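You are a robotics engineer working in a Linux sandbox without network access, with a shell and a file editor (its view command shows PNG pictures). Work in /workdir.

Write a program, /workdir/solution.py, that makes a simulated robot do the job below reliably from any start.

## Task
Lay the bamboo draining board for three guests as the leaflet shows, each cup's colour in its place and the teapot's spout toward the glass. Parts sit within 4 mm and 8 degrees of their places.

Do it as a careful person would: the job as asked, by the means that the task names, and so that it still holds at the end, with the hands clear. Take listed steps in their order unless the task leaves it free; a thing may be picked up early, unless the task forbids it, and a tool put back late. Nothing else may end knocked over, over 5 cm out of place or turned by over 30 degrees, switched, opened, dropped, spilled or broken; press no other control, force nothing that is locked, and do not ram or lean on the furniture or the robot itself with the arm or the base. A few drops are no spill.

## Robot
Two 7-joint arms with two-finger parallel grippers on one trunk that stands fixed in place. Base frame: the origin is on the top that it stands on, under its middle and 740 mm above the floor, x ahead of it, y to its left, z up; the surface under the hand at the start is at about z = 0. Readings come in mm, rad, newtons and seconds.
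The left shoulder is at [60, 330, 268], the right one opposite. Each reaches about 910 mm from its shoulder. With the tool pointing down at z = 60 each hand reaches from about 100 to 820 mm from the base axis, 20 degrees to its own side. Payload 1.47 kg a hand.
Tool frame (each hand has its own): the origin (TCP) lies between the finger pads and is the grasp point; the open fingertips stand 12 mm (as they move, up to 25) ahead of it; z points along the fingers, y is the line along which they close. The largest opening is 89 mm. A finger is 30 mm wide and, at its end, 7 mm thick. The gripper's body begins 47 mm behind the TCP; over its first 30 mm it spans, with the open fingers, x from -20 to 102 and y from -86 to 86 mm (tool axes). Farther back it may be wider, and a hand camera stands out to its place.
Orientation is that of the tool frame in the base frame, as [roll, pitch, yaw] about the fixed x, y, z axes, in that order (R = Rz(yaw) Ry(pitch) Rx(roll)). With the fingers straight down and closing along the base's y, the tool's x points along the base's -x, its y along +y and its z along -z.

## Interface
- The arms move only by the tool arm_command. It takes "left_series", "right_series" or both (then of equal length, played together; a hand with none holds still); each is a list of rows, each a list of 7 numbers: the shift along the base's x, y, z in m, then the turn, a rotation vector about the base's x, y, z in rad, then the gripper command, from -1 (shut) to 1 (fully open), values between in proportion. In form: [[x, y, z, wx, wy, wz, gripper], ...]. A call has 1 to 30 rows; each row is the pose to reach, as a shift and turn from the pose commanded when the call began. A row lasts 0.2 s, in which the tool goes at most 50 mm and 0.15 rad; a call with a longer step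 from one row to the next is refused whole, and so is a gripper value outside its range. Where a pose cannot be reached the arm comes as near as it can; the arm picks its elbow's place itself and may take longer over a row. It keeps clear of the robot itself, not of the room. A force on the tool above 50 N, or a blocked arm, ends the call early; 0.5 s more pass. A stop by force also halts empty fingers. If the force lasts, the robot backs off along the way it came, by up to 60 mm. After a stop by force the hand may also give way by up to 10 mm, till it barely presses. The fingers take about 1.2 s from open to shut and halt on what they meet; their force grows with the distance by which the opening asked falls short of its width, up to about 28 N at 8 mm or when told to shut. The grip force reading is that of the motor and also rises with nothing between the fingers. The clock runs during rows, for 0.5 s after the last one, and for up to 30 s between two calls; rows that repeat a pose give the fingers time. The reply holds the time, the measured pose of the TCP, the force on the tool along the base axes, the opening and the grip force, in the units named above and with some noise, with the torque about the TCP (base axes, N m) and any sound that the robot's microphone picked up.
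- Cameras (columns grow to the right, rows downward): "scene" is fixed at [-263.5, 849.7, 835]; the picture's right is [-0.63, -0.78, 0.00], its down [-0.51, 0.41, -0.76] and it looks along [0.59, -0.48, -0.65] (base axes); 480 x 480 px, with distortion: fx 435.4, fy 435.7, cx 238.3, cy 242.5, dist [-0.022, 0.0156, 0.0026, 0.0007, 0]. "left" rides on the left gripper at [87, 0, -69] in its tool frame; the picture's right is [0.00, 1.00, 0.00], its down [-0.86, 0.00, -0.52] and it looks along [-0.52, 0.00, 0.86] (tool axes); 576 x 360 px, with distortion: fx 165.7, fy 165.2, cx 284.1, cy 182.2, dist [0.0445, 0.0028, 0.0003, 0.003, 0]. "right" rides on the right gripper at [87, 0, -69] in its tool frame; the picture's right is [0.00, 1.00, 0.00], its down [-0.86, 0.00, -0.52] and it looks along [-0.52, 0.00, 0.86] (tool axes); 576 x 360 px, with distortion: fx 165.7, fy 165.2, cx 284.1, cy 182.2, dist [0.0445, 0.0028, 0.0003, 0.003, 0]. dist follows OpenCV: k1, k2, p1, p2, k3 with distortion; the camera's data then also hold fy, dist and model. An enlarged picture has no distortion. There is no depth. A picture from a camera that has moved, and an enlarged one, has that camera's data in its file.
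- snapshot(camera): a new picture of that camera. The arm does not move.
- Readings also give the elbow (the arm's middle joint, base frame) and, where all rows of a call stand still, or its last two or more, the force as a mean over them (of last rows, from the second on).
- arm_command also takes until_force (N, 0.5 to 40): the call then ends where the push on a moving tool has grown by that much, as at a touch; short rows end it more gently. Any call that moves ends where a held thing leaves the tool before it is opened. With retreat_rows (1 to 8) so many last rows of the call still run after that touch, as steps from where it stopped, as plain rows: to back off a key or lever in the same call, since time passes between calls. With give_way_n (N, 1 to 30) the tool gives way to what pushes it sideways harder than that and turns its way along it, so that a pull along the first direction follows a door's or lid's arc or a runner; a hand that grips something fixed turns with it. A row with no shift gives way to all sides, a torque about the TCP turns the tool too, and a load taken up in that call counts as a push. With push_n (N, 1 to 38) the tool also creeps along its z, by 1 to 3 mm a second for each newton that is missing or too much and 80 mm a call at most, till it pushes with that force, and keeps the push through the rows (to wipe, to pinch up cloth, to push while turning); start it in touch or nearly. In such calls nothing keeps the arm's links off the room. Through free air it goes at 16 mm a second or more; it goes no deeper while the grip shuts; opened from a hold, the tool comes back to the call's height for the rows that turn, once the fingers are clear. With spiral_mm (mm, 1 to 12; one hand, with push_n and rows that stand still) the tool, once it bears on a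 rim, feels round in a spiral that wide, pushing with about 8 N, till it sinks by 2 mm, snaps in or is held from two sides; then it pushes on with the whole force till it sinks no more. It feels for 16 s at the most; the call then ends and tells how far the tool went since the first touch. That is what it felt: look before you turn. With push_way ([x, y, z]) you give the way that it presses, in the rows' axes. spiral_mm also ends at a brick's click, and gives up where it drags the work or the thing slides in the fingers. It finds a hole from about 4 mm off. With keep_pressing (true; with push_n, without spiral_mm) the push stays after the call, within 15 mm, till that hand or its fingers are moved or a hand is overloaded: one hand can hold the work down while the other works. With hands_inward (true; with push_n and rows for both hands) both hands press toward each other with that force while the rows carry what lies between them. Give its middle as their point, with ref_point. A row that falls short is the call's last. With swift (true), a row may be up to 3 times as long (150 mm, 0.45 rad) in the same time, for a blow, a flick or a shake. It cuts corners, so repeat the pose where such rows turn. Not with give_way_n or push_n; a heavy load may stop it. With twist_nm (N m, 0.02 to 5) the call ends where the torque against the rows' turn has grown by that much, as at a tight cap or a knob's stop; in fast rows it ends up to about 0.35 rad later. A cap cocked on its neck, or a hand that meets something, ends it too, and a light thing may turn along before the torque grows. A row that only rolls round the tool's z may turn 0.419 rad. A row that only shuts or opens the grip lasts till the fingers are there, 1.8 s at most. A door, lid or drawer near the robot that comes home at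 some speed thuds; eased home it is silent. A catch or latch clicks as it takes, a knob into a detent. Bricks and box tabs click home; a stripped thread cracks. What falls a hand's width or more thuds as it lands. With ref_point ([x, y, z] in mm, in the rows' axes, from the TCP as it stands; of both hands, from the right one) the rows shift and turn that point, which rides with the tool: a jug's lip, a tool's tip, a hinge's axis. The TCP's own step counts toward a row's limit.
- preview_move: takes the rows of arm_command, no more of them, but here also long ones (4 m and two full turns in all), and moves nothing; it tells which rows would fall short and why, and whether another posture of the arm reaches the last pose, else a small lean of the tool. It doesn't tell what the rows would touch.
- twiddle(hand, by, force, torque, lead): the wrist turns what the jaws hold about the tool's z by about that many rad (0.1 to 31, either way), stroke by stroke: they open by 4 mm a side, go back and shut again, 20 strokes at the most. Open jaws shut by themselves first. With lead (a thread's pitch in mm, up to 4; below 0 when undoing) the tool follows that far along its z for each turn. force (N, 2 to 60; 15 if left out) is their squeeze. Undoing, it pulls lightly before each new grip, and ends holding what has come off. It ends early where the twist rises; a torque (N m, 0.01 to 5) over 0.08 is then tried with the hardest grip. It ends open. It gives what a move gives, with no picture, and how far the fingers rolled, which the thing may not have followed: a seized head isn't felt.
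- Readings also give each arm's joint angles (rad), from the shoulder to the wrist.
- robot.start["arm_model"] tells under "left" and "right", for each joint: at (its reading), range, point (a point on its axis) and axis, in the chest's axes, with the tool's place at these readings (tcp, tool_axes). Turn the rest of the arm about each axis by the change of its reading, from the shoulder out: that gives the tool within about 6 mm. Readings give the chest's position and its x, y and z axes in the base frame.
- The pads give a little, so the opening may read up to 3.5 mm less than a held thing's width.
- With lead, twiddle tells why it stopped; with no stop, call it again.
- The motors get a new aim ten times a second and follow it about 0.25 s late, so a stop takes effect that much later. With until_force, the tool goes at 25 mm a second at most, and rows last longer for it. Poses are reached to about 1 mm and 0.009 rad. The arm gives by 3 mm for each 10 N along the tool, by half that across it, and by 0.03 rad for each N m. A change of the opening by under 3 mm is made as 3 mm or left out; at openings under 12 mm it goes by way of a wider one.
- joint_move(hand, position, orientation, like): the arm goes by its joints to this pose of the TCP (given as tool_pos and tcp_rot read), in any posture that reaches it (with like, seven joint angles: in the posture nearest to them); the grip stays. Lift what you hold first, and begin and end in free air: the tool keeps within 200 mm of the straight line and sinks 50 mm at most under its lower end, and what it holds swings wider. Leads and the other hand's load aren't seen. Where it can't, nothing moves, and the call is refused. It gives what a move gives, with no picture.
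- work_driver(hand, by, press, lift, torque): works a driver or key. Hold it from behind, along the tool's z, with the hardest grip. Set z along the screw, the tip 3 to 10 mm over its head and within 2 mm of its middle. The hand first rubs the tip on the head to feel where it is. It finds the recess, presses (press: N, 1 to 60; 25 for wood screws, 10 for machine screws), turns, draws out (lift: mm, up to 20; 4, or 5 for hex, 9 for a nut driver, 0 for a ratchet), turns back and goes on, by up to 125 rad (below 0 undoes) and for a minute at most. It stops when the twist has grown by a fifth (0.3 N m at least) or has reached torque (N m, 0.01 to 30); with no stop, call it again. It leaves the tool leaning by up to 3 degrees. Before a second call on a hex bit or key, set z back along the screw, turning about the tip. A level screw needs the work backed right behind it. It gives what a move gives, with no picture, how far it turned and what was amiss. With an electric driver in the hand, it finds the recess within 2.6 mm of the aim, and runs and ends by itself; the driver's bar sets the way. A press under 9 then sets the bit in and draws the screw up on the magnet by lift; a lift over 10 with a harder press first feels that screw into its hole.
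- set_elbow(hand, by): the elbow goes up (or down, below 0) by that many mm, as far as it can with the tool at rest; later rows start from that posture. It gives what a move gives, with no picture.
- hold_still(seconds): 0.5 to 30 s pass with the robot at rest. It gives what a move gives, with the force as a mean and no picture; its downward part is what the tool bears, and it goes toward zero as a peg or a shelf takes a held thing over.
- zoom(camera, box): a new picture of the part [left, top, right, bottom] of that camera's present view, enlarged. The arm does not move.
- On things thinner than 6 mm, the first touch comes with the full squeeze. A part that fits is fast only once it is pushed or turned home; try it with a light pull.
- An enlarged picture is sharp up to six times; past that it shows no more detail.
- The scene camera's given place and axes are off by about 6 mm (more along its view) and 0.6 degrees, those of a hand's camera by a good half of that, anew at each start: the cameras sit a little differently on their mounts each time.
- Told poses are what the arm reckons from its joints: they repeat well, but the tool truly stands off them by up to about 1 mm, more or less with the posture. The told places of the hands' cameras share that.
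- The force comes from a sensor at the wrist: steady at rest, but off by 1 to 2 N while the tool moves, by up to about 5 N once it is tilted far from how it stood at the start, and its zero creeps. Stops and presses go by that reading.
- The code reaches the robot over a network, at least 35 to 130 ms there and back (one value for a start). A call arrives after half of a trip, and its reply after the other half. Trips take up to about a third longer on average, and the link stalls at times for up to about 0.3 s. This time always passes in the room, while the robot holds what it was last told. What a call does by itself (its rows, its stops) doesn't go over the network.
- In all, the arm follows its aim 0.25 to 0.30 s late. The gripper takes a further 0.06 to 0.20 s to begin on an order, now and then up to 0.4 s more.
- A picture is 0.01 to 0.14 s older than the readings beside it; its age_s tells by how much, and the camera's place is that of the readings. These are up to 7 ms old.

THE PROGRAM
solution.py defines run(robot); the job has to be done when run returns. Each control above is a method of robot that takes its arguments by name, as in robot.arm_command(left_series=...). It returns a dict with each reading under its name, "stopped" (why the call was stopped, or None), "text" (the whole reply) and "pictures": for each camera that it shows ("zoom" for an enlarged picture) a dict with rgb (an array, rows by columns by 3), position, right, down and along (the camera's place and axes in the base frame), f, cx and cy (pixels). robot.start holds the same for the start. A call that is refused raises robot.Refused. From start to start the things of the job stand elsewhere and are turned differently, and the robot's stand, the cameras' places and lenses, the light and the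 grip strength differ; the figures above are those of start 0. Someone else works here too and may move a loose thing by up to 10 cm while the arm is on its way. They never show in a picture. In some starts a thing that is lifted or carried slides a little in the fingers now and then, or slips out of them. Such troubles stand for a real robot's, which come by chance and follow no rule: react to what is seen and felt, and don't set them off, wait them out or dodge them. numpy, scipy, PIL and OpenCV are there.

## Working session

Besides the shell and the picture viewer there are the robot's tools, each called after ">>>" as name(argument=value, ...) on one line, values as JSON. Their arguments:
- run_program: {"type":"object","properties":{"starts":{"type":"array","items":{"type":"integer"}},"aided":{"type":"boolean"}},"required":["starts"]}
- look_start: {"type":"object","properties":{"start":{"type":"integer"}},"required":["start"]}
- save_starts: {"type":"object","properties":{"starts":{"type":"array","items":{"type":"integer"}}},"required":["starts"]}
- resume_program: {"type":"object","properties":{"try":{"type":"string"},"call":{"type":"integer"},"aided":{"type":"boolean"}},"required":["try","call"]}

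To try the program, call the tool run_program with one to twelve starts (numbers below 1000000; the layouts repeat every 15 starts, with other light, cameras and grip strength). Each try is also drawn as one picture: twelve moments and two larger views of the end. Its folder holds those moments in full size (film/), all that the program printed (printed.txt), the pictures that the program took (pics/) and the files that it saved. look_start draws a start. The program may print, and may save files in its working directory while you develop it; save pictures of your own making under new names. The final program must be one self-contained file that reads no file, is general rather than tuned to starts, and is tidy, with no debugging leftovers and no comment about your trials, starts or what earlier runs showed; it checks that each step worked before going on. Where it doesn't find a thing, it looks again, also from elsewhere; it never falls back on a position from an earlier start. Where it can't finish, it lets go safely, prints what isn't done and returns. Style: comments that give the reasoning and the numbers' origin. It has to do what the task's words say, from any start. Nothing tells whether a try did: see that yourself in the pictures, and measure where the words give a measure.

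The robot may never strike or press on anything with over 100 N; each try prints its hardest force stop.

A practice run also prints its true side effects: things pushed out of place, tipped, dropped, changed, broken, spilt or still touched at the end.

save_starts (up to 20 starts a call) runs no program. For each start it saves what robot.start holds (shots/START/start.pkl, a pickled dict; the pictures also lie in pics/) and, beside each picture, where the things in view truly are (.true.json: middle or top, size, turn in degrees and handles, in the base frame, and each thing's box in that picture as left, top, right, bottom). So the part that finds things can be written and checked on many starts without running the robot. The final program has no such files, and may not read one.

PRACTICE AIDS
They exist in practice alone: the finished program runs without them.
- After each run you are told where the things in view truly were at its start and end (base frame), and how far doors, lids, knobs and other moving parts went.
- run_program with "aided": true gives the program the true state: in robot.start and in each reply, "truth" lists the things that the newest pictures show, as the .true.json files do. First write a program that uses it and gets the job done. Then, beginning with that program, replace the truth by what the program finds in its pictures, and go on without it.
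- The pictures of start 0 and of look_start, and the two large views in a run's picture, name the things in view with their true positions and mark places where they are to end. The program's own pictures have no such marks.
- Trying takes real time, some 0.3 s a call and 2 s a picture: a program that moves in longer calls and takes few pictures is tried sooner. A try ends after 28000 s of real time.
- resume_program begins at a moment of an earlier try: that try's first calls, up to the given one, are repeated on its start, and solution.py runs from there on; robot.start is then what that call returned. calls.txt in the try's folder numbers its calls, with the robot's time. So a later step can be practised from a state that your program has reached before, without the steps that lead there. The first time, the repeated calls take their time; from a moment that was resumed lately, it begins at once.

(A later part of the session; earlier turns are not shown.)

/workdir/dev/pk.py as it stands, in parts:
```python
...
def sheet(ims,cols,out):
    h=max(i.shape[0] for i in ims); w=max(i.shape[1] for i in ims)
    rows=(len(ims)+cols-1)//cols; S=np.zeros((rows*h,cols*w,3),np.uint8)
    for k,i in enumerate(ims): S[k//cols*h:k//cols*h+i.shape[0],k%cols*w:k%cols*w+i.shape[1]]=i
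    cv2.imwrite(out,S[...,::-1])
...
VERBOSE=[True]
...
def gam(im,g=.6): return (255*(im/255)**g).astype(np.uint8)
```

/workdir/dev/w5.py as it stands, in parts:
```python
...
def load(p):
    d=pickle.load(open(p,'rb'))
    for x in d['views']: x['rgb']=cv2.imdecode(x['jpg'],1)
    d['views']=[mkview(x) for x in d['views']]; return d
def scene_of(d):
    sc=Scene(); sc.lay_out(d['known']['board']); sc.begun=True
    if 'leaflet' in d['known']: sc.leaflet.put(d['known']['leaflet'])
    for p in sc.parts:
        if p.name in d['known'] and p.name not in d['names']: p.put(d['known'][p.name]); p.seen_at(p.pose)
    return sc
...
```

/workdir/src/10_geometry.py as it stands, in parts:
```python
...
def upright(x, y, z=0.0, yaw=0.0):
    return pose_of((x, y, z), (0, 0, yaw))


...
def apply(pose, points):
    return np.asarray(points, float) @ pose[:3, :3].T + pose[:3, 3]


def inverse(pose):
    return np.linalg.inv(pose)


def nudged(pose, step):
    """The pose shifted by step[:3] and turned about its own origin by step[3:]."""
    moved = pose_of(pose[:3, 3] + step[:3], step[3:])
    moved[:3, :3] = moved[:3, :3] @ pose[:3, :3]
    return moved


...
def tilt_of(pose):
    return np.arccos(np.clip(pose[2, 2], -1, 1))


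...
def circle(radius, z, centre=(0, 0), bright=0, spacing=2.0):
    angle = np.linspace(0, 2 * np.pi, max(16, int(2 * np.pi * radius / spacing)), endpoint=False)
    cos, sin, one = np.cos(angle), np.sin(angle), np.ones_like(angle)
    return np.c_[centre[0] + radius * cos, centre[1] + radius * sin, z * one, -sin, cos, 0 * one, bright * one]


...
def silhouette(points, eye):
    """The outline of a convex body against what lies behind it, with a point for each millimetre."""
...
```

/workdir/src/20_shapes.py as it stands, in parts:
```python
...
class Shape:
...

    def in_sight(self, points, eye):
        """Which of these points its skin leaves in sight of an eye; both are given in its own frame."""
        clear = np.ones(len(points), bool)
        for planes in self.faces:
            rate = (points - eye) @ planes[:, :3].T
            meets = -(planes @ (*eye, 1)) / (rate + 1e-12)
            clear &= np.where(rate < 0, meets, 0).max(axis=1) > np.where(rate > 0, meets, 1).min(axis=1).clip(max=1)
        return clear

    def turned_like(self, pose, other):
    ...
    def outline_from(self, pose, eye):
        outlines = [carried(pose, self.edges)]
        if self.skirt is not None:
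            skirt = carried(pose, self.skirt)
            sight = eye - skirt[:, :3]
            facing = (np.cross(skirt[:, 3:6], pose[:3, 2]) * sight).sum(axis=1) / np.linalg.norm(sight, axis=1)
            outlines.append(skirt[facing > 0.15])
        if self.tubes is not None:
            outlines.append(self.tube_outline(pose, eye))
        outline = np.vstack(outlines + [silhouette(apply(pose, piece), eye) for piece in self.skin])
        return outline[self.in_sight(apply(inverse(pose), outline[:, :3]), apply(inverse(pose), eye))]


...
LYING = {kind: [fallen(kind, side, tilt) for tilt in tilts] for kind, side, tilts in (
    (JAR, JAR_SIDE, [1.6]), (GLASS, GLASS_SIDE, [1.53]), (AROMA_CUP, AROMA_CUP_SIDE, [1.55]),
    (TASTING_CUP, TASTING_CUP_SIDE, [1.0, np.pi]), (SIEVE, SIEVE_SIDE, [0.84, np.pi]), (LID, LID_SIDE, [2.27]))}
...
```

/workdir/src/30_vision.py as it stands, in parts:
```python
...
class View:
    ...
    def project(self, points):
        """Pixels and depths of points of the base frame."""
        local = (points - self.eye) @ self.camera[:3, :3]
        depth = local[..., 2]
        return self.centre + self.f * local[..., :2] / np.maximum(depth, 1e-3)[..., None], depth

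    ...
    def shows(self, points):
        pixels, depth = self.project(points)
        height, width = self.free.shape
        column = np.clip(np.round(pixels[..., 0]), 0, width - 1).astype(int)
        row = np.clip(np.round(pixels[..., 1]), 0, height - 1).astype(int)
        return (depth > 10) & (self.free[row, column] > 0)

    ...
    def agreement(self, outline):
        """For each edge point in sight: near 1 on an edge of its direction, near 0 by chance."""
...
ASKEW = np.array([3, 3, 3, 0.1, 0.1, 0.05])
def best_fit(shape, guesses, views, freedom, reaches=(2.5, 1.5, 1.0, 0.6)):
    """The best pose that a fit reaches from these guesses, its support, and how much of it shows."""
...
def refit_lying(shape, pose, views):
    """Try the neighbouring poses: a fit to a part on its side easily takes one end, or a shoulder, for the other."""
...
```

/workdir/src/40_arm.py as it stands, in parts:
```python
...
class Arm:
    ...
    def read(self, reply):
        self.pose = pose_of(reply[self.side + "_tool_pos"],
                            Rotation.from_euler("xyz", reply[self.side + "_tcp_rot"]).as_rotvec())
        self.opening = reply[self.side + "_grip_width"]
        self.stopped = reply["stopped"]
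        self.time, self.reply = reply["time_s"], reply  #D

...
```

```bash
cd /workdir && cat src/40_arm.py src/60_planner.py
```

```text
# ---------------------------------------------------------------------------
# The arms.
# ---------------------------------------------------------------------------

FULL_OPENING = 88.9
# From robot.start["arm_model"]: the links, and where the wrist's centre lies from the TCP.
UPPER_ARM, FOREARM, WRIST_BACK, WRIST_ASIDE = 297.7, 351.2, 247.0, 76.0
ARM_SPAN = (140.0, 644.0)  # shoulder to wrist: its 134 to 649 mm less a margin
MAX_AZIMUTH = 1.15         # farther round, a raised arm comes near the trunk, the other arm or the wall
MAX_TWIST = 2.9            # the last joint ends at 3.05
LINK_RADIUS = 65.0


class Trouble(Exception):
    """A step did not work.  The job goes on from what is seen next."""


class OutOfReach(Trouble):
    pass


class NoRoom(Trouble):
    pass


def fingertip(opening):
    """How far the fingertips stand ahead of the TCP.

    They swing on 55 mm links: 12 mm when wide open, 25 mm when nearly shut.
    """
    return np.sqrt(55 ** 2 - ((opening - 17) / 2) ** 2) - 29.6


def finger_boxes(opening):
    """Both fingers with their linkage, as boxes in the tool frame (from side views)."""
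    inner, tip = opening / 2, fingertip(opening)
    one = [(-15, 15, inner, inner + 7, tip - 12, tip),
           (-15, 15, inner, inner + 15, tip - 42, tip - 12),
           (-13, 13, inner - 2, inner + 22, tip - 56, tip - 42),
           (-10, 10, inner - 8, inner + 36, tip - 68, tip - 54),
           (-10, 10, inner - 8, 57 + opening / 3, tip - 90, tip - 66)]
    return one + [(x0, x1, -y1, -y0, z0, z1) for x0, x1, y0, y1, z0, z1 in one]


# The gripper's body in two steps, the block on its back, the camera, its bracket and the wrist.
HAND_BOXES = [(-26, 26, -52, 52, -85, -47), (-38, 38, -52, 52, -180, -85), (-57, -33, -17, 17, -127, -85),
              (66, 102, -22, 22, -90, -47), (38, 90, -12, 12, -135, -75), (-48, 48, -48, 48, -300, -180)]


@cache
def hand_points(opening):
    """Points at most 14 mm apart all over the hand, in the tool frame."""
    points = []
    for box in finger_boxes(opening) + HAND_BOXES:
        low, high = np.array(box[::2]), np.array(box[1::2])
        grid = np.array(list(itertools.product(*(np.linspace(a, b, int((b - a) / 14) + 2) for a, b in zip(low, high)))))
        points.append(grid[((grid == low) | (grid == high)).any(axis=1)])
    return np.vstack(points)


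def tool_pose(position, heading, lean=0.0):
    """The tool pointing down, its camera looking along heading.

    lean tips it about the line along which the fingers close, so the pads stay
    upright; above 0 it brings the camera's side down.
    """
    return upright(*position, heading) @ pose_of(turn=(0, np.pi - lean, 0))


class Arm:
    """One arm with its gripper and camera.

    A stance is (radius, azimuth, height, twist, lean) about the arm's own
    column; twist is 0 with the camera on the far side.  With the elbow on top
    each of these is close to one joint's work, so a move by the joints passes
    through blends of the two stances.
    """

    def __init__(self, robot, side):
        self.robot, self.side = robot, side
        self.outward = 1 if side == "left" else -1
        start = robot.start
        self.shoulder = np.array(start["arm_model"][side]["point"][0]) + start["chest position"]
        self.lens = start["pictures"][side]
        self.mount = np.eye(4)
        self.read(start)
        self.aim, self.asked = self.pose, self.opening
        self.camera_on_tool = inverse(self.pose) @ camera_pose(self.lens)

    def read(self, reply):
        self.pose = pose_of(reply[self.side + "_tool_pos"],
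                            Rotation.from_euler("xyz", reply[self.side + "_tcp_rot"]).as_rotvec())
        self.opening = reply[self.side + "_grip_width"]
        self.stopped = reply["stopped"]
        self.time, self.reply = reply["time_s"], reply  #D

    @property
    def is_empty(self):
        """Fingers with nothing between them reach the opening that they are asked for."""
        return self.opening < self.asked + 1 or "left the tool" in (self.stopped or "")

    def stance_of(self, tool):
        x, y = tool[:2, 3] - self.shoulder[:2]
        azimuth = np.arctan2(y, x)
        twist = wrap(np.arctan2(-tool[0, 1], tool[1, 1]) - azimuth - np.pi)
        return np.array([np.hypot(x, y), azimuth, tool[2, 3], twist, np.arctan2(-tool[2, 0], -tool[2, 2])])

    def tool_at(self, stance):
        radius, azimuth, height, twist, lean = stance
        x, y = self.shoulder[:2] + radius * np.array([np.cos(azimuth), np.sin(azimuth)])
        return tool_pose((x, y, height), azimuth + np.pi + twist, lean)

    def stretch(self, x, y):
        """How far a point lies off where this arm works most easily: 400 mm out, and ahead rather than aside."""
        radius, azimuth, *_ = self.stance_of(tool_pose((x, y, 0), 0))
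        return abs(radius - 400) + radius * max(0, abs(azimuth) - MAX_AZIMUTH) * 2

    def wrist_at(self, tool):
        behind = apply(tool, (0, 0, -WRIST_BACK))
        home = (self.shoulder - behind) * (1, 1, 0)
        home -= tool[:3, 2] * (home @ tool[:3, 2])
        return behind + WRIST_ASIDE * home / np.linalg.norm(home)

    def slack(self, tool):
        """How far the wrist is inside its reach at this pose; below 0 if it is outside."""
        span = np.linalg.norm(self.wrist_at(tool) - self.shoulder)
        return min(span - ARM_SPAN[0], ARM_SPAN[1] - span)

    def link_points(self, tool):
        """The elbow and the forearm's middle, for a pose within reach."""
        wrist = self.wrist_at(tool)
        span = np.linalg.norm(wrist - self.shoulder)
        ahead = (wrist - self.shoulder) / span
        outward = (tool[:3, 3] - self.shoulder) * (1, 1, 0)
        over = np.cross(np.cross(outward, UP), ahead)
        along = (span ** 2 + UPPER_ARM ** 2 - FOREARM ** 2) / (2 * span)
        elbow = self.shoulder + along * ahead + np.sqrt(UPPER_ARM ** 2 - along ** 2) * over / np.linalg.norm(over)
        return np.array([elbow, (elbow + wrist) / 2])

    def bend(self, tool):
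        """How far the tool is bent from the forearm toward the robot, as seen from the side.

        At 0 two joints line up.  A move beyond that flips the wrist, and the tool then strays far from its way.
        """
        elbow, middle = self.link_points(tool)
        axis = np.cross(UP, tool[:3, 3] - self.shoulder)
        inward = np.cross(axis / np.linalg.norm(axis), middle - elbow)
        return np.arctan2(tool[:3, 2] @ inward, tool[:3, 2] @ (middle - elbow))

    def go(self, tool, control, **arguments):
        """Have this control of the robot bring the tool to a pose; tells whether it got there."""
        try:
            self.read(control(**arguments))
        except self.robot.Refused:
            raise OutOfReach(f"the {self.side} arm finds no way") from None
        # Poses are reached to about 1 mm; after a stop or a shortfall the robot counts from where it is.
        arrived = self.stopped is None and np.linalg.norm(self.pose[:3, 3] - tool[:3, 3]) < 4
        self.aim = tool if arrived else self.pose
        return arrived

    def swing(self, tool):
        """Go by the joints, to the posture with the elbow on top: rows would let it drift sideways."""
        _, azimuth, _, twist, _ = self.stance_of(tool)
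        # The right arm is the left one's mirror image, so its joints count the other way.
        like = [-self.outward * azimuth, 0.0, 0.0, 2.0, 0.0, 1.2, self.outward * twist]
        if not self.go(tool, self.robot.joint_move, hand=self.side, position=tool[:3, 3].tolist(),
                       orientation=Rotation.from_matrix(tool[:3, :3]).as_euler("xyz").tolist(),
                       like=[float(angle) for angle in like]):
            raise Trouble(f"the {self.side} arm stopped on its way")

    def rows(self, tool, step):
        """A straight way to this pose, in rows of at most step (mm) and 0.1 rad."""
        shift = tool[:3, 3] - self.aim[:3, 3]
        turn = Rotation.from_matrix(tool[:3, :3] @ self.aim[:3, :3].T).as_rotvec()
        count = min(30, 1 + int(max(np.linalg.norm(shift) / step, np.linalg.norm(turn) / 0.1)))
        grip = float(np.clip(2 * self.asked / FULL_OPENING - 1, -1, 1))
        return {self.side + "_series": [[*(shift * k / count / 1000).tolist(), *(turn * k / count).tolist(), grip]
                                        for k in range(1, count + 1)]}

    def reaches(self, tool):
        return "every row is in reach" in self.robot.preview_move(**self.rows(tool, 45))["text"]

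    def slide(self, tool, step=40.0, **options):
        """Go straight to a pose; tells whether the hand got there."""
        return self.go(tool, self.robot.arm_command, **self.rows(tool, step), **options)

    def grip(self, opening):
        self.asked = opening
        if abs(opening - self.opening) > 1:
            self.slide(self.aim)

    def zoom(self, box):
        picture = self.robot.zoom(camera=self.side, box=[int(round(side)) for side in box])["pictures"]["zoom"]
        return View(picture, self.pose, self.opening, self.mount)

    def look_wide(self, times):
        """The picture's upper two thirds (the hand fills the rest), in parts enlarged so many times."""
        height, width = np.array(self.lens["rgb"].shape[:2]) / times
        return [self.zoom([column * width, row * height, (column + 1) * width, (row + 1) * height])
                for row in range(int(np.ceil(times * 2 / 3))) for column in range(times)]

    def look_at(self, points):
        """A list of one picture, enlarged just enough to hold these points; empty if they are out of sight."""
        local = apply(inverse(self.pose @ self.camera_on_tool @ self.mount), points)
        local = local[local[:, 2] > 10]
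        if len(local) == 0:
            return []
        ray = np.clip(local[:, :2] / local[:, 2:], -2, 2)
        ray *= 1 + self.lens["dist"][0] * (ray ** 2).sum(axis=1, keepdims=True)
        pixels = ray * self.lens["f"] + (self.lens["cx"], self.lens["cy"])
        size = np.array(self.lens["rgb"].shape[1::-1], float)
        # The gripper's body fills the lowest sixth of the picture.
        low, high = np.maximum(pixels.min(axis=0), 0), np.minimum(pixels.max(axis=0), size * (1, 5 / 6))
        if (high - low).min() < 3:
            return []
        half = size / 2 * max(1 / 6, *((high - low) / size))
        middle = np.clip((low + high) / 2, half, size - half)
        return [self.zoom([*(middle - half), *(middle + half)])]


# ---------------------------------------------------------------------------
# Choosing the arm, the grip and the way.
# ---------------------------------------------------------------------------

OPEN_TO_PICK, OPEN_TO_LEAVE = 14, 10  # wider than the part, both sides together
HOVER = 60.0                          # of the fingertips or a part's foot over their aim, for a first look
DRAG = 70.0                           # over half of a coaster's length, the most that it can reach over the board
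RELAY = 2.5                           # the cost of setting a part down on its way
TALL = 200.0                          # the stand, the leaflet and the wall are taller, the parts lower
# (radius, greatest azimuth) by which a way may go: round the leaflet, off the wall, or out from beside the trunk.
DETOURS = (None, (430, np.pi), (330, np.pi), (400, 0.9), (330, 0.4))
LEANS = (0.0, 0.17, -0.17, 0.35, -0.35, 0.52, -0.52)


def grips_for(shape):
    """The tool's poses in a part's frame, each with a cost for being less than the plain one."""
    # The teapot is held by its belly, with the spout toward the camera or away from it.
    angles = [end + off for end in (0, np.pi) for off in (0, 0.4, -0.4)] if shape is TEAPOT else [0.0]
    # A coaster can be held toward one end, as far as the 30 mm pads stay on it; but
    # the farther out it is held, the likelier it is to fall end over end if it slips.
    shifts = (0, 12, -12, 23, -23, 34, -34) if shape in (COASTER, UPTURNED) else [0]
    for lean, angle, shift in itertools.product(LEANS, angles, shifts):
        # A leaning finger is set so that the part's axis runs slantwise over its pad from near the lower corner.
        aside = 20 * np.sin(lean)
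        height = shape.tips + (15 - abs(aside)) * abs(np.sin(lean))
        grip = tool_pose((shift, 0, height), angle, lean) @ pose_of((-aside, 0, -fingertip(shape.width)))
        yield 6 * abs(lean) + abs(np.sin(angle)) + (shift / 20) ** 2, grip


def slanted_grip(shape):
    """For a fallen part: the tool leans 45 degrees toward its x, and as far the other way once that points up."""
    x, z, lean = shape.slant
    return tool_pose((x, 0, z), np.pi * (lean > 0), lean) @ pose_of((0, 0, 12 - fingertip(shape.width)))


def hover_height(shape):
    return shape.height - shape.tips + HOVER


@dataclass
class Plan:
    cost: float
    arm: Arm = None
    pick: np.ndarray = None  # the tool's pose on the part
    spot: np.ndarray = None  # where on the table the part goes first; None: straight to its place, or onto its foot


class Planner:
    def __init__(self, scene, arms):
        self.scene, self.arms = scene, arms
        self.refused = []  # (arm, tool pose) that the robot turned out not to reach

    def link_room(self, arm, tool):
        """The robot keeps its links off itself but not off the wall or the leaflet."""
        tall = [row for thing in (self.scene.wall, self.scene.leaflet)
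                if thing.offset is not None for row in thing.blocks()]
        return gap(arm.link_points(tool), np.array(tall)) - LINK_RADIUS

    def berth(self, arm, points):
        """How far these points of a hand lie beyond where the robot may refuse to go, for fear of meeting itself.

        Its previews keep up to 80 mm off a column's axis, and 135 mm off the other arm's from the shoulder up.
        """
        return min((np.hypot(*(points[:, :2] - other.shoulder[:2]).T)
                    - np.where((other is not arm) & (points[:, 2] > 200), 135, 80)).min() for other in self.arms)

    def strain(self, arm, tool, rise, opening, blocks):
        """How awkward it is to come down to this pose from so far above it; infinite if it can't be done."""
        slack = min(arm.slack(tool), arm.slack(raised(tool, rise)))
        twist = abs(arm.stance_of(tool)[3])
        if slack < 0 or twist > MAX_TWIST or any(
                other is arm and apart(pose, tool) < 12 and np.abs(pose - tool)[:3, :3].max() < 0.3
                for other, pose in self.refused):
            return np.inf
        points = apply(tool, hand_points(round(opening)))
        # What is lower than the fingertips is what the part stands on.
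        room = min(gap(points, blocks[blocks[:, 5] > points[:, 2].min() - 0.5]), self.link_room(arm, tool),
                   gap(arm.wrist_at(tool)[None], blocks[blocks[:, 5] < TALL]) - LINK_RADIUS)
        berth = min(self.berth(arm, points), self.berth(arm, points + rise * UP))
        bend = min(arm.bend(tool), arm.bend(raised(tool, rise)))
        if room < 3 or berth < -20 or bend < 0.15 or points[:, 2].min() < 1:
            return np.inf
        return ((max(0, 15 - room) / 10) ** 2 + (max(0, 40 - slack) / 30) ** 2 + (max(0, 10 - berth) / 8) ** 2
                + (max(0, 0.5 - bend) / 0.25) ** 2 + 0.05 * twist ** 2)

    def best_turn(self, arm, thing, pose, grip, rise, opening, gone=()):
        """The strain and the tool's pose for the best of the ways round in which the part is the same."""
        blocks = self.scene.blocks(thing, *gone)
        tools = [pose @ turn @ grip for turn in thing.shape.turns]
        return min(((self.strain(arm, tool, rise, opening, blocks), tool) for tool in tools), key=lambda pair: pair[0])

    def best_place(self, arm, thing, goal, grip):
        return self.best_turn(arm, thing, goal, grip, thing.sink + HOVER, thing.shape.width + OPEN_TO_LEAVE)

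    def picks(self, thing, pose, gone=()):
        """All workable (cost, arm, grip, tool) for the part at this pose, the best first."""
        rise, opening = hover_height(thing.shape), thing.shape.width + OPEN_TO_PICK
        options = [(cost + strain, arm, grip, tool) for arm in self.arms for cost, grip in grips_for(thing.shape)
                   for strain, tool in [self.best_turn(arm, thing, pose, grip, rise, opening, gone)]]
        return sorted((option for option in options if option[0] < np.inf), key=lambda option: option[0])

    def best_move(self, thing, picks, goal):
        best = Plan(np.inf)
        for cost, arm, grip, tool in picks:
            if cost >= best.cost:
                break
            cost += self.best_place(arm, thing, goal, grip)[0]
            if cost < best.cost:
                best = Plan(cost, arm, tool)
        return best

    def free_spots(self, thing, arms):
        """Open places on the table, those first that are handy for these arms and not far from the part."""
        _, front, y0, y1 = self.scene.table
        blocks, spots = self.scene.blocks(thing), []
        for x, y in itertools.product(np.arange(110, front - 150, 30), np.arange(y0 + 80, y1 - 80, 30)):
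            room = gap(np.array([(x, y, 0)]), blocks) - thing.shape.radius
            if room > 25:
                stretch = max(80, *(arm.stretch(x, y) for arm in arms))
                spots.append((stretch + 4 * max(0, 45 - room) + 0.1 * apart(thing.pose, upright(x, y)), x, y))
        chosen = []
        for _, x, y in sorted(spots):
            if all(apart(spot, upright(x, y)) > 80 for spot in chosen):
                chosen.append(upright(x, y))
        turns = np.arange(0, thing.shape.period, np.pi / 3) if thing.shape.period else [0.0]
        return [spot @ upright(0, 0, 0, turn) for spot in chosen[:4] for turn in turns]

    def plan_for(self, thing):
        """Straight to its place if that is easy, else by way of the table, to change the grip or the hand."""
        picks = self.picks(thing, thing.footing)
        best = self.best_move(thing, picks, thing.goal)
        if picks and best.cost > 4:
            for spot in self.free_spots(thing, [picks[0][1]]) + self.free_spots(thing, self.arms):
                first = self.best_move(thing, picks, spot)
                # A poor grip counts only half for a part that is merely set down on the table.
                cost = first.cost / 2 + RELAY
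                if cost < best.cost:
                    cost += self.best_move(thing, self.picks(thing, spot), thing.goal).cost
                    if cost < best.cost:
                        best = Plan(cost, first.arm, first.pick, spot)
        return best

    def plan_upright(self, thing):
        """Stand a fallen part up where it lies, or first carry it to where there is room for that."""
        shape = thing.shape
        grip, rise, opening = slanted_grip(shape), hover_height(shape), shape.width + OPEN_TO_PICK

        def from_here(pose):
            return min((Plan(strain, arm, tool) for arm in self.arms
                        for strain, tool in [self.best_turn(arm, thing, pose, grip, rise, opening)]),
                       key=lambda plan: plan.cost)

        best, picks = from_here(thing.footing), self.picks(thing, thing.footing)
        for spot in self.free_spots(thing, [picks[0][1]]) if picks and best.cost > RELAY else []:
            first = self.best_move(thing, picks, spot)
            cost = first.cost + RELAY + from_here(spot).cost
            if cost < best.cost:
                best = Plan(cost, first.arm, first.pick, spot)
        return best

    def plan(self, thing):
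        """The coasters are all alike, so the loose one that is easiest to move takes this one's part."""
        twins = [part for part in self.scene.parts if part is thing or (
            part.kind is thing.kind is COASTER and part.offset is not None and not part.is_home)]
        plans = []
        for twin in twins:
            thing.swap(twin)
            plans.append((self.plan_upright(thing) if thing.has_fallen else self.plan_for(thing), twin))
            thing.swap(twin)
        best, twin = min(plans, key=lambda pair: pair[0].cost)
        if best.cost == np.inf:
            raise NoRoom(f"no hand has room to move the {thing.name}")
        thing.swap(twin)
        return best

    def plan_aside(self, thing):
        """To some open place on the table."""
        picks = self.picks(thing, thing.footing)
        for spot in self.free_spots(thing, [picks[0][1]]) if picks else []:
            best = self.best_move(thing, picks, spot)
            if best.arm is not None and apart(spot, thing.pose) > 80:
                return Plan(best.cost, best.arm, best.pick, spot)
        raise NoRoom(f"no hand has room to move the {thing.name} aside")

    def in_the_way(self, thing):
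        """The parts that have to go before a hand gets at this one, the uppermost first; None if that would not help.

        With all its neighbours gone, each that leaves room after all is let back, the early steps first.
        """
        pose = thing.footing
        gone = [part for part in self.scene.parts
                if part is not thing and part.offset is not None and apart(part.pose, pose) < 170]
        if not self.picks(thing, pose, gone):
            return None
        for part in gone:
            others = [other for other in gone if other is not part]
            if part.carrier not in gone and self.picks(thing, pose, others):
                gone = others
        return gone[::-1]

    def plan_drag(self, thing):
        """The arm, its shut fingers' pose on the part's top, and the shift from there toward the most open table."""
        points, blocks = thing.points, self.scene.blocks(thing)
        top = points[points[:, 2] > points[:, 2].max() - 3].mean(axis=0)
        headings = np.arange(0, 6.28, np.pi / 12)
        shift = max((upright(DRAG * np.cos(heading), DRAG * np.sin(heading)) for heading in headings),
                    key=lambda shift: gap(apply(shift, points) * (1, 1, 0), blocks))
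        # The fingers follow the part down, to the table if it gets away from under them.
        end = raised(shift, 10 - top[2])
        best = Plan(np.inf)
        for arm, heading, lean in itertools.product(self.arms, headings, LEANS):
            tool = tool_pose(top, heading, lean) @ pose_of((0, 0, -fingertip(0)))
            cost = 6 * abs(lean) + sum(self.strain(arm, pose, HOVER, 0, blocks) for pose in (tool, end @ tool))
            if cost < best.cost:
                best = Plan(cost, arm, tool)
        if best.arm is None:
            raise NoRoom(f"no hand has room to move the {thing.name}")
        return best.arm, best.pick, shift

    def way(self, arm, goal, detours):
        """Stances that lead to a pose over everything, and no higher than needed: a part that slips falls less far.

        The first is straight over the hand and the last straight over the goal.
        """
        held = self.scene.held_by(arm)
        # Someone may have moved a loose part by up to 100 mm, and a lost one may be anywhere, even on the board.
        unsure = [drum(part.shape.radius + 100, part.points[:, 2].max(), *part.pose[:2, 3])
                  for part in self.scene.loose()]
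        unsure += [drum(2000, BOARD_TOP + part.shape.height) for part in self.scene.lost()]
        blocks = np.vstack([self.scene.blocks(*held), *((*block, 0) for block in (drum(2000, 0), *unsure))])
        points = np.vstack([hand_points(round(arm.opening)),
                            *(apply(thing.offset, np.vstack(thing.shape.hulls)) for thing in held)])

        tall = blocks[:, 5] > TALL

        def tall_room(tool):
            """Off what can't be passed over; the robot's berth has a margin of its own, and gets 20 mm's credit."""
            hand = apply(tool, points)
            return min(gap(hand, blocks[tall]), self.berth(arm, hand) + 20)

        if gap(apply(goal, points), blocks[tall]) < 1:
            raise OutOfReach(f"no room there for the {arm.side} hand")
        tight = [(tool, tall_room(tool)) for tool in (arm.aim, goal)]

        def is_clear(tool, room):
            # Where a way begins or ends close to something tall, the room need only grow from there.
            needed = min(room, *(least - 1 + apart(tool, end) / 8 for end, least in tight))
            return (arm.slack(tool) >= -3 and arm.bend(tool) > 0 and gap(apply(tool, points), blocks[~tall]) >= room
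                    and tall_room(tool) >= needed and self.link_room(arm, tool) >= 2)

        def clear(a, b, room):
            change = np.abs(b - a)
            count = 2 + int((change[0] + a[0] * change[1] + change[2] + 100 * change[3] + 300 * change[4]) / 20)
            return all(is_clear(arm.tool_at(stance), room) for stance in np.linspace(a, b, count))

        ends = np.array([arm.stance_of(arm.aim), arm.stance_of(goal)])
        # A detour has to save 90 mm of height.
        options = sorted(itertools.product(np.arange(ends[:, 2].min(), 460, 15), detours),
                         key=lambda option: option[0] + 90 * bool(option[1]))
        for room, (height, detour) in itertools.product((20, 10, 2), options):
            stances = list(np.maximum(ends, (-np.inf, -np.inf, height, -np.inf, -np.inf)))
            if detour:
                radius, azimuth = detour
                stances[1:1] = [np.array([radius, np.clip(end[1], -azimuth, azimuth), *end[2:]]) for end in stances]
            if all(clear(a, b, room) for a, b in zip(stances, stances[1:])):
                return stances
        raise OutOfReach(f"no clear way for the {arm.side} hand")
```

```bash
cd /workdir && cat dev/w5.py dev/w6.py dev/w4.py; ls bench; cat build.sh
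```

```text
# benchmark of find on fallen parts: w5.py [pattern ...]
import sys,os; os.environ['OMP_NUM_THREADS']=os.environ['OPENBLAS_NUM_THREADS']='1'; sys.path.insert(0,'/workdir/dev')
import pk; from pk import *
import time
cv2.setNumThreads(1)
def load(p):
    d=pickle.load(open(p,'rb'))
    for x in d['views']: x['rgb']=cv2.imdecode(x['jpg'],1)
    d['views']=[mkview(x) for x in d['views']]; return d
def scene_of(d):
    sc=Scene(); sc.lay_out(d['known']['board']); sc.begun=True
    if 'leaflet' in d['known']: sc.leaflet.put(d['known']['leaflet'])
    for p in sc.parts:
        if p.name in d['known'] and p.name not in d['names']: p.put(d['known'][p.name]); p.seen_at(p.pose)
    return sc
def middle(shape,pose): return apply(pose,np.vstack(shape.skin)).mean(0) if len(shape.skin) and shape.righted else apply(pose,(0,0,shape.height/2))
def one(p):
    d=load(p); sc=scene_of(d); VERBOSE[0]=False; calls=[]
    things=[q for q in sc.parts if q.name in d['names']]
    bf=pk.best_fit; 
    def spy(shape,g,views,fr,*a):
        r=bf(shape,g,views,fr,*a)
        if sys._getframe(1).f_code.co_name in('find','candidates') and r[0] is not None: calls.append((shape,*r))
        return r
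    pk.best_fit=spy; t0=time.time(); sc.find(things,d['views'],d['area']); dt=time.time()-t0; pk.best_fit=bf
    out=[]
    for q in things:
        T=[t for t in d['truth'] if q.name in t['name']]
        if not T: continue
        t=T[0]; mine=[c for c in calls if c[0] is q.kind or c[0] in LYING.get(q.kind,[])]
        near=[c for c in mine if np.linalg.norm(middle(c[0],c[1])[:2]-t['centre'][:2])<12]
        blocks=sc.blocks(q)
        far=[c for c in mine if np.linalg.norm(middle(c[0],c[1])[:2]-t['centre'][:2])>30 and c[3]>2 and gap(middle(c[0],c[1])[None],blocks)>0]
        nm=lambda s:'up' if s is q.kind else LYING[q.kind].index(s)
        f=lambda L:' '.join(f'{nm(s)}:{max(c[2] for c in L if c[0] is s):.2f}' for s in [q.kind,*LYING.get(q.kind,[])] if any(c[0] is s for c in L))
        res='NONE' if q.pose is None else f"{nm(q.shape)} err {(middle(q.shape,q.pose)-t['centre']).round().astype(int).tolist()} tilt {np.degrees(tilt_of(q.pose)):.0f}"
        out.append(f"{os.path.basename(p)[:-4]:17s} {dt:3.0f}s {q.name[-11:]:11s} t{t['tilt']:3d} z{t['centre'][2]:3.0f} | {res:28s} | true {f(near):24s} | false {f(far)}")
    return '\n'.join(out)
if __name__=='__main__':
    from multiprocessing import Pool
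    files=sorted({f for a in sys.argv[1:] or [''] for f in glob.glob(f'/workdir/bench/*{a}*.pkl')})
    with Pool(2) as P:
        for r in P.imap(one,files): print(r,flush=True)
# crops round the true place of the lost part: w6.py case ...
import sys; sys.path.insert(0,'/workdir/dev')
from w5 import *
ims=[]
for a in sys.argv[1:]:
    d=load(f'/workdir/bench/{a}.pkl'); t=[t for t in d['truth'] if d['names'][0] in t['name']][0]; c=np.array(t['centre'])
    print(a,t['centre'],apply(inverse(d['known']['board']),c).round(), {k:np.round(v[:3,3]).tolist() for k,v in d['known'].items() if np.hypot(*(v[:2,3]-c[:2]))<90})
    vs=[v for v in d['views'] if v.shows(c+np.array([[0,0,0],[15,0,0],[-15,0,0],[0,15,0],[0,-15,0]])).all()]
    row=[]
    for v in vs[:5]:
        px,z=v.project(c[None]); r=60*v.f/z[0]
        M=np.array([[140/r,0,140-px[0,0]*140/r],[0,140/r,140-px[0,1]*140/r]])
        row.append(cv2.warpAffine(gam(v.rgb,.8),M,(280,280),flags=cv2.INTER_CUBIC))
    ims+=row+[np.zeros((280,280,3),np.uint8)]*(5-len(row))
sheet(ims,5,'/tmp/m.png')
# extract benchmark cases: w4.py run:n,n ...
import sys; sys.path.insert(0,'/workdir/dev')
import pickle,glob
for a in sys.argv[1:]:
    run,ns=a.split(':'); ns=[int(n) for n in ns.split(',')]
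    f=open(glob.glob(f'/workdir/runs/{run}*/dump.pkl')[0],'rb')
    while True:
        try: d=pickle.load(f)
        except Exception: break
        if d['n'] in ns: pickle.dump(d,open(f"/workdir/bench/{run}_{d['n']}.pkl",'wb'))
        if d['n']>=max(ns): break
019_start104_15.pkl
019_start104_28.pkl
019_start115_13.pkl
019_start115_24.pkl
019_start98_12.pkl
019_start98_23.pkl
019_start99_11.pkl
019_start99_22.pkl
024_start165_78.pkl
024_start166_74.pkl
024_start172_162.pkl
024_start172_71.pkl
027_start199_374.pkl
027_start203_52.pkl
028_start204_15.pkl
028_start204_36.pkl
028_start204_48.pkl
028_start208_34.pkl
029_start208_19.pkl
029_start208_52.pkl
029_start208_6.pkl
029_start210_23.pkl
029_start210_8.pkl
030_start204_10.pkl
030_start204_19.pkl
030_start210_12.pkl
030_start210_21.pkl
030_start217_17.pkl
030_start217_31.pkl
030_start217_40.pkl
030_start217_8.pkl
033_start222_13.pkl
033_start222_2.pkl
033_start222_3.pkl
034_start222_2.pkl
034_start222_3.pkl
034_start222_4.pkl
#!/bin/sh
# build.sh        -> dev build with logging;  build.sh final -> clean build
cd /workdir
if [ "$1" = final ]; then cat src/*.py | grep -v '#D$' > solution.py; else cat src/*.py dev/hooks.py $1 > solution.py; fi
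python3 -c "import ast;ast.parse(open('solution.py').read())"
```

```bash
cd /workdir && python3 dev/w5.py 222 && python3 dev/w6.py 033_start222_2 034_start222_2 034_start222_3 034_start222_4
```

```text
033_start222_13    38s lid         t115 z 45 | 0 err [-1, 2, 2] tilt 16     | true 0:0.58                   | false up:0.43 0:0.41
033_start222_2     48s lid         t115 z 45 | NONE                         | true up:0.13 0:0.58           | false up:0.31 0:0.27
033_start222_3     44s lid         t115 z 45 | NONE                         | true 0:0.34                   | false up:0.48 0:0.38
034_start222_2     50s lid         t115 z 45 | NONE                         | true up:0.13 0:0.58           | false up:0.30 0:0.23
034_start222_3      5s lid         t115 z 45 | NONE                         | true up:0.13 0:0.09           | false up:0.10
034_start222_4     33s lid         t115 z 45 | NONE                         | true 0:0.35                   | false up:0.48 0:0.08
033_start222_2 [333.0, 259.0, 45.0] [ 15. -46.  45.] {'board': [380.0, 270.0, -0.0]}
034_start222_2 [333.0, 259.0, 45.0] [ 15. -46.  45.] {'board': [380.0, 270.0, -0.0]}
034_start222_3 [333.0, 259.0, 45.0] [ 15. -46.  45.] {'board': [380.0, 270.0, -0.0]}
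034_start222_4 [333.0, 259.0, 45.0] [ 15. -46.  45.] {'board': [380.0, 270.0, -0.0]}
```

View /tmp/m.png

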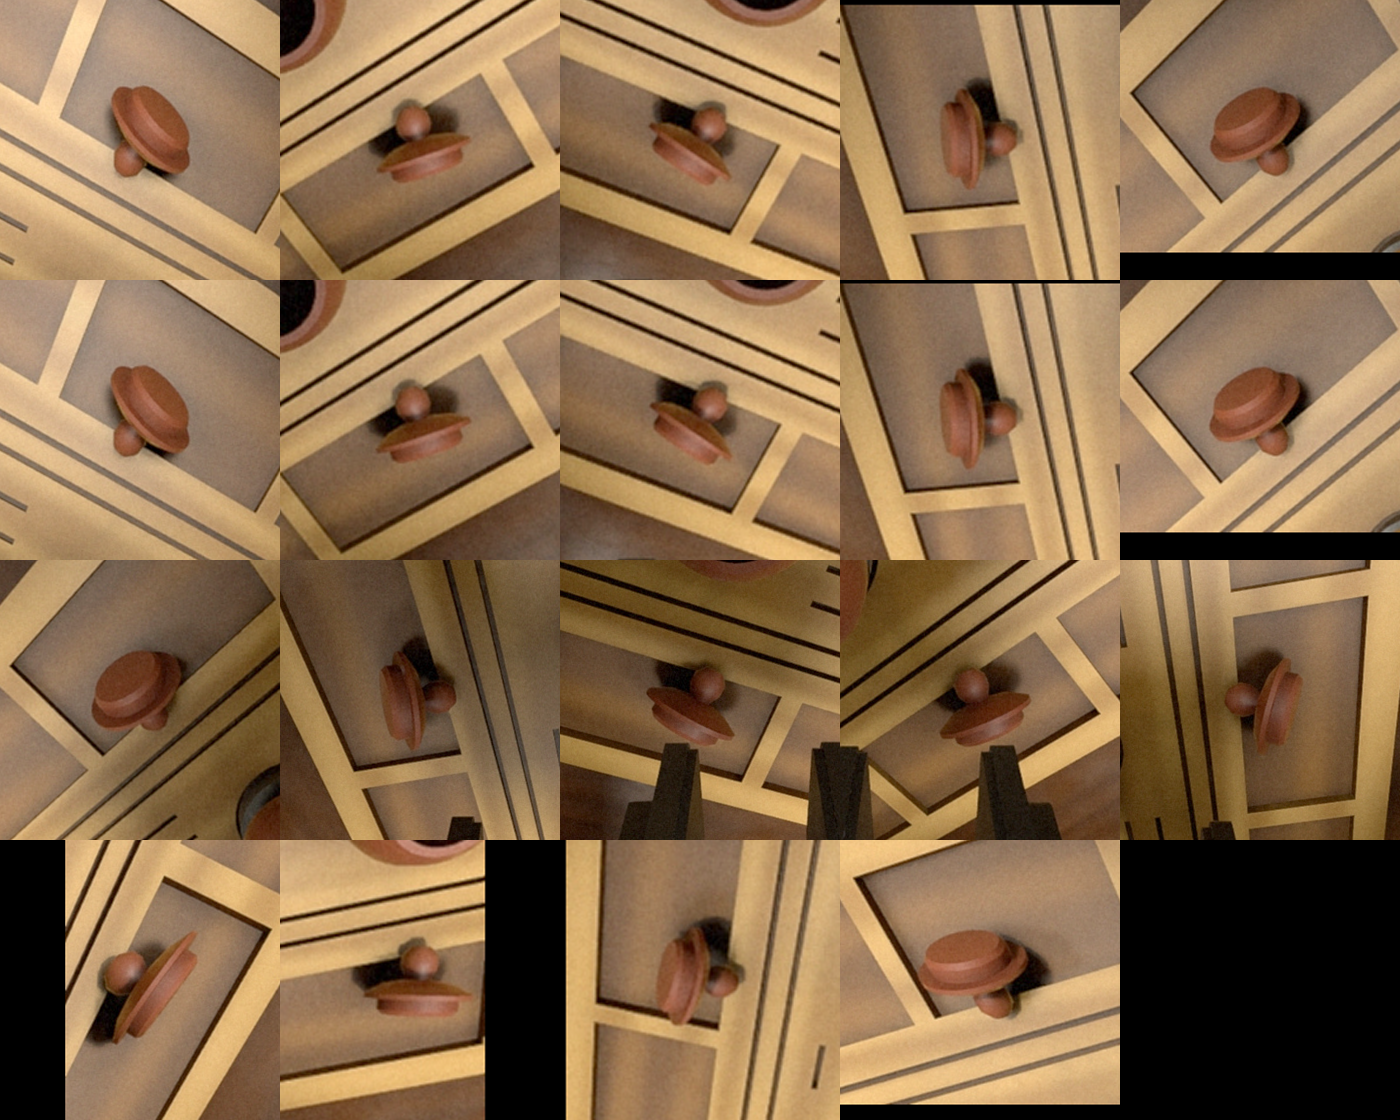

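```bash
cd /workdir && cat > dev/w7.py <<'EOF'
# overlay of best lying fit: w7.py case ...
import sys; sys.path.insert(0,'/workdir/dev')
from w5 import *
VERBOSE[0]=False
ims=[]
P0=None
for a in sys.argv[1:]:
    d=load(f'/workdir/bench/{a}.pkl'); t=[t for t in d['truth'] if d['names'][0] in t['name']][0]; c=np.array(t['centre'])
    sc=scene_of(d); q=[q for q in sc.parts if q.name==d['names'][0]][0]; shape=LYING[q.kind][0]
    vs=[v for v in d['views'] if v.shows(c+np.array([[0,0,0],[15,0,0],[-15,0,0],[0,15,0],[0,-15,0]])).all()]
    z=35 if c[2]>35 else 0
    pose=refit_lying(shape,upright(c[0],c[1],z),vs) if P0 is None else P0
    pose,s,seen=best_fit(shape,[pose],vs,ASKEW,(3,2.5,1.5,1,.6,.6)); P0=pose
    print(a,pose[:3,3].round(1),np.degrees(tilt_of(pose)).round(),s,seen)
    row=[]
    for v in vs[:4]:
        px,z=v.project(c[None]); r=32*v.f/z[0]; k=175/r
        M=np.array([[k,0,175-px[0,0]*k],[0,k,175-px[0,1]*k]])
        im=cv2.warpAffine(gam(v.rgb,.8),M,(350,350),flags=cv2.INTER_CUBIC)
        o=shape.outline_from(pose,v.eye); o=o[v.shows(o[:,:3])]; ag=v.agreement(o)
        for p,g in zip(v.project(o[:,:3])[0],ag):
            cv2.circle(im,tuple(np.round(M@[*p,1]).astype(int).tolist()),1,(0,255,0) if g>.6 else (255,255,0) if g>.3 else (0,0,255),-1)
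        row.append(im)
    ims+=row+[np.zeros((350,350,3),np.uint8)]*(4-len(row))
sheet(ims,4,'/tmp/m.png')
EOF
python3 dev/w7.py 033_start222_2 034_start222_3 034_start222_4
```

```text
033_start222_2 [336.6 262.1  32.8] 4.0 0.35523095253991144 5.004651162790697
034_start222_3 [337.3 262.7  33.8] 8.0 0.21218794313871253 5.1923076923076925
034_start222_4 [337.2 262.6  33.9] 7.0 0.3165960003228567 4.202898550724638
```

View /tmp/m.png

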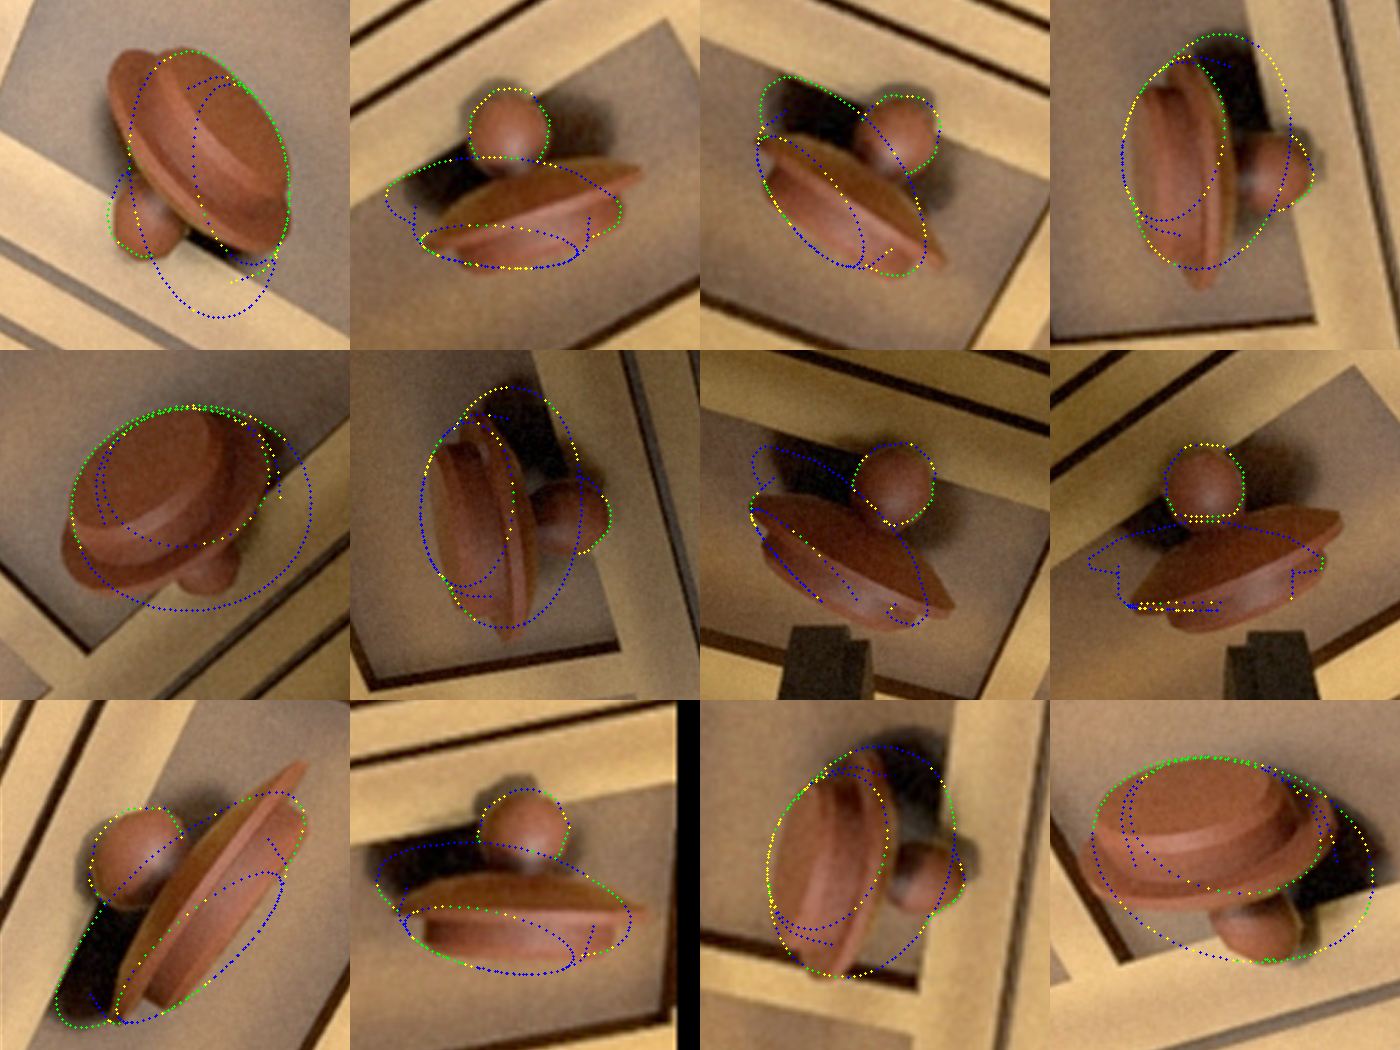

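```bash
cd /workdir && cp -r src bak/src_034 && python3 - <<'EOF'
import sys; sys.path.insert(0,'dev'); from ed import sub
sub('20_shapes.py', [
('''    def in_sight(self, points, eye):
        """Which of these points its skin leaves in sight of an eye; both are given in its own frame."""
        clear = np.ones(len(points), bool)
        for planes in self.faces:
            rate = (points - eye) @ planes[:, :3].T
            meets = -(planes @ (*eye, 1)) / (rate + 1e-12)
            clear &= np.where(rate < 0, meets, 0).max(axis=1) > np.where(rate > 0, meets, 1).min(axis=1).clip(max=1)
        return clear
''','''    def off_skin(self, pose, eye, outline, reach):
        """The points whose rays miss the skin, as far as so many times their own distance from the eye."""
        points, eye = apply(inverse(pose), outline[:, :3]), apply(inverse(pose), eye)
        clear = np.ones(len(points), bool)
        for planes in self.faces:
            rate = (points - eye) @ planes[:, :3].T
            meets = -(planes @ (*eye, 1)) / (rate + 1e-12)
            clear &= np.where(rate < 0, meets, 0).max(axis=1) > np.where(rate > 0, meets, reach).min(axis=1).clip(0, reach)
        return outline[clear]
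'''),
('''        outline = np.vstack(outlines + [silhouette(apply(pose, piece), eye) for piece in self.skin])
        return outline[self.in_sight(apply(inverse(pose), outline[:, :3]), apply(inverse(pose), eye))]
''','''        # Where one piece is seen against another, its silhouette hardly shows.
        return np.vstack([self.off_skin(pose, eye, np.vstack(outlines), 1)]
                         + [self.off_skin(pose, eye, silhouette(apply(pose, piece), eye), 2) for piece in self.skin])
''')])
EOF
./build.sh; cat dev/pk.py | head -40; python3 dev/w5.py 222
```

```text
import pickle, numpy as np, cv2, sys
sys.path.insert(0,'/workdir')
import glob
_ns={}
exec(''.join(open(f).read() for f in sorted(glob.glob('/workdir/src/*.py'))),globals())
def mkview(d):
    pic=dict(rgb=d['rgb'],position=d['told'][:3,3],right=d['told'][:3,0],down=d['told'][:3,1],along=d['told'][:3,2],f=d['f'],cx=d['centre'][0],cy=d['centre'][1])
    v=View(pic,d['tool'],88.9,inverse(d['told'])@d['camera'])
    v.free=np.unpackbits(d['free'])[:v.free.size].reshape(v.free.shape)
    return v
def loadpk(p):
    d=pickle.load(open(p,'rb')); d['views']=[mkview(x) for x in d['views']]; return d
def draw(v,outs,scale=2,mask=True):
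    im=cv2.resize(v.rgb,None,fx=scale,fy=scale,interpolation=cv2.INTER_CUBIC).copy()
    if mask:
        m=cv2.resize(v.free,None,fx=scale,fy=scale,interpolation=cv2.INTER_NEAREST)
        e=cv2.morphologyEx(m,cv2.MORPH_GRADIENT,np.ones((2,2),np.uint8))>0; im[e]=(255,0,255)
    for o in outs:
        px,d=v.project(o[:,:3])
        for p in px[d>5]:
            cv2.circle(im,tuple(np.round(((p+.5)*scale-.5)*16).astype(int)),16,(0,255,0),-1,cv2.LINE_AA,4)
    return im
def sheet(ims,cols,out):
    h=max(i.shape[0] for i in ims); w=max(i.shape[1] for i in ims)
    rows=(len(ims)+cols-1)//cols; S=np.zeros((rows*h,cols*w,3),np.uint8)
    for k,i in enumerate(ims): S[k//cols*h:k//cols*h+i.shape[0],k%cols*w:k%cols*w+i.shape[1]]=i
    cv2.imwrite(out,S[...,::-1])
def log(*a):
    if VERBOSE[0]: print(*[np.round(x, 2).tolist() if isinstance(x, np.ndarray) else (round(float(x), 2) if isinstance(x, (float, np.floating)) else x) for x in a])
VERBOSE=[True]
def dump(*a,**k): return 0
def true_error(*a): return ''
def records(run,want=lambda d:True):
    f=open(glob.glob(f'/workdir/runs/{run}*/dump.pkl')[0],'rb')
    while True:
        try: d=pickle.load(f)
        except EOFError: return
        if want(d):
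            for x in d['views']: x['rgb']=cv2.imdecode(x['jpg'],1)
            d['views']=[mkview(x) for x in d['views']]; yield d
033_start222_13    29s lid         t115 z 45 | NONE                         | true 0:0.56                   | false up:0.43 0:0.42
033_start222_2     45s lid         t115 z 45 | 0 err [0, 1, 1] tilt 15      | true up:0.13 0:0.60           | false up:0.31 0:0.26
033_start222_3     42s lid         t115 z 45 | NONE                         | true 0:0.42                   | false up:0.48 0:0.40
034_start222_2     43s lid         t115 z 45 | 0 err [-1, 1, 1] tilt 15     | true up:0.13 0:0.60           | false up:0.30 0:0.24
034_start222_3      6s lid         t115 z 45 | NONE                         | true up:0.13 0:0.11           | false up:0.10
034_start222_4     45s lid         t115 z 45 | NONE                         | true 0:0.41                   | false up:0.48 0:0.09
```

```bash
cd /workdir && python3 - <<'EOF'
s=open('dev/w7.py').read()
s=s.replace("    pose,s,seen=best_fit(shape,[pose],vs,ASKEW,(3,2.5,1.5,1,.6,.6)); P0=pose\n","""    rng=np.random.default_rng(0); pose,s,seen=best_fit(shape,[pose],vs,ASKEW)
    for k in range(5):
        o=best_fit(shape,[nudged(pose,rng.normal(size=6)*np.array((4,4,2,.15,.15,.3))/(1+k*.3)) for _ in range(25)],vs,ASKEW,(4,2.5,1.5,1,.6))
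        print(round(o[1],2),end=' ')
        if o[1]>s: pose,s,seen=o
    P0=pose
""")
open('dev/w7.py','w').write(s)
EOF
time python3 dev/w7.py 033_start222_2 034_start222_3 034_start222_4
```

```text
0.6 0.6 0.6 0.6 0.6 033_start222_2 [336.3 256.2  34.1] 20.0 0.6041386227635549 5.053475935828877
0.55 0.55 0.55 0.55 0.55 034_start222_3 [336.7 258.   34.2] 16.0 0.5491997660000592 5.9945054945054945
0.59 0.59 0.59 0.59 0.59 034_start222_4 [336.8 258.7  34.3] 15.0 0.5893028257837359 3.7135922330097086
real	1m16.544s
user	0m57.440s
sys	0m1.334s
```

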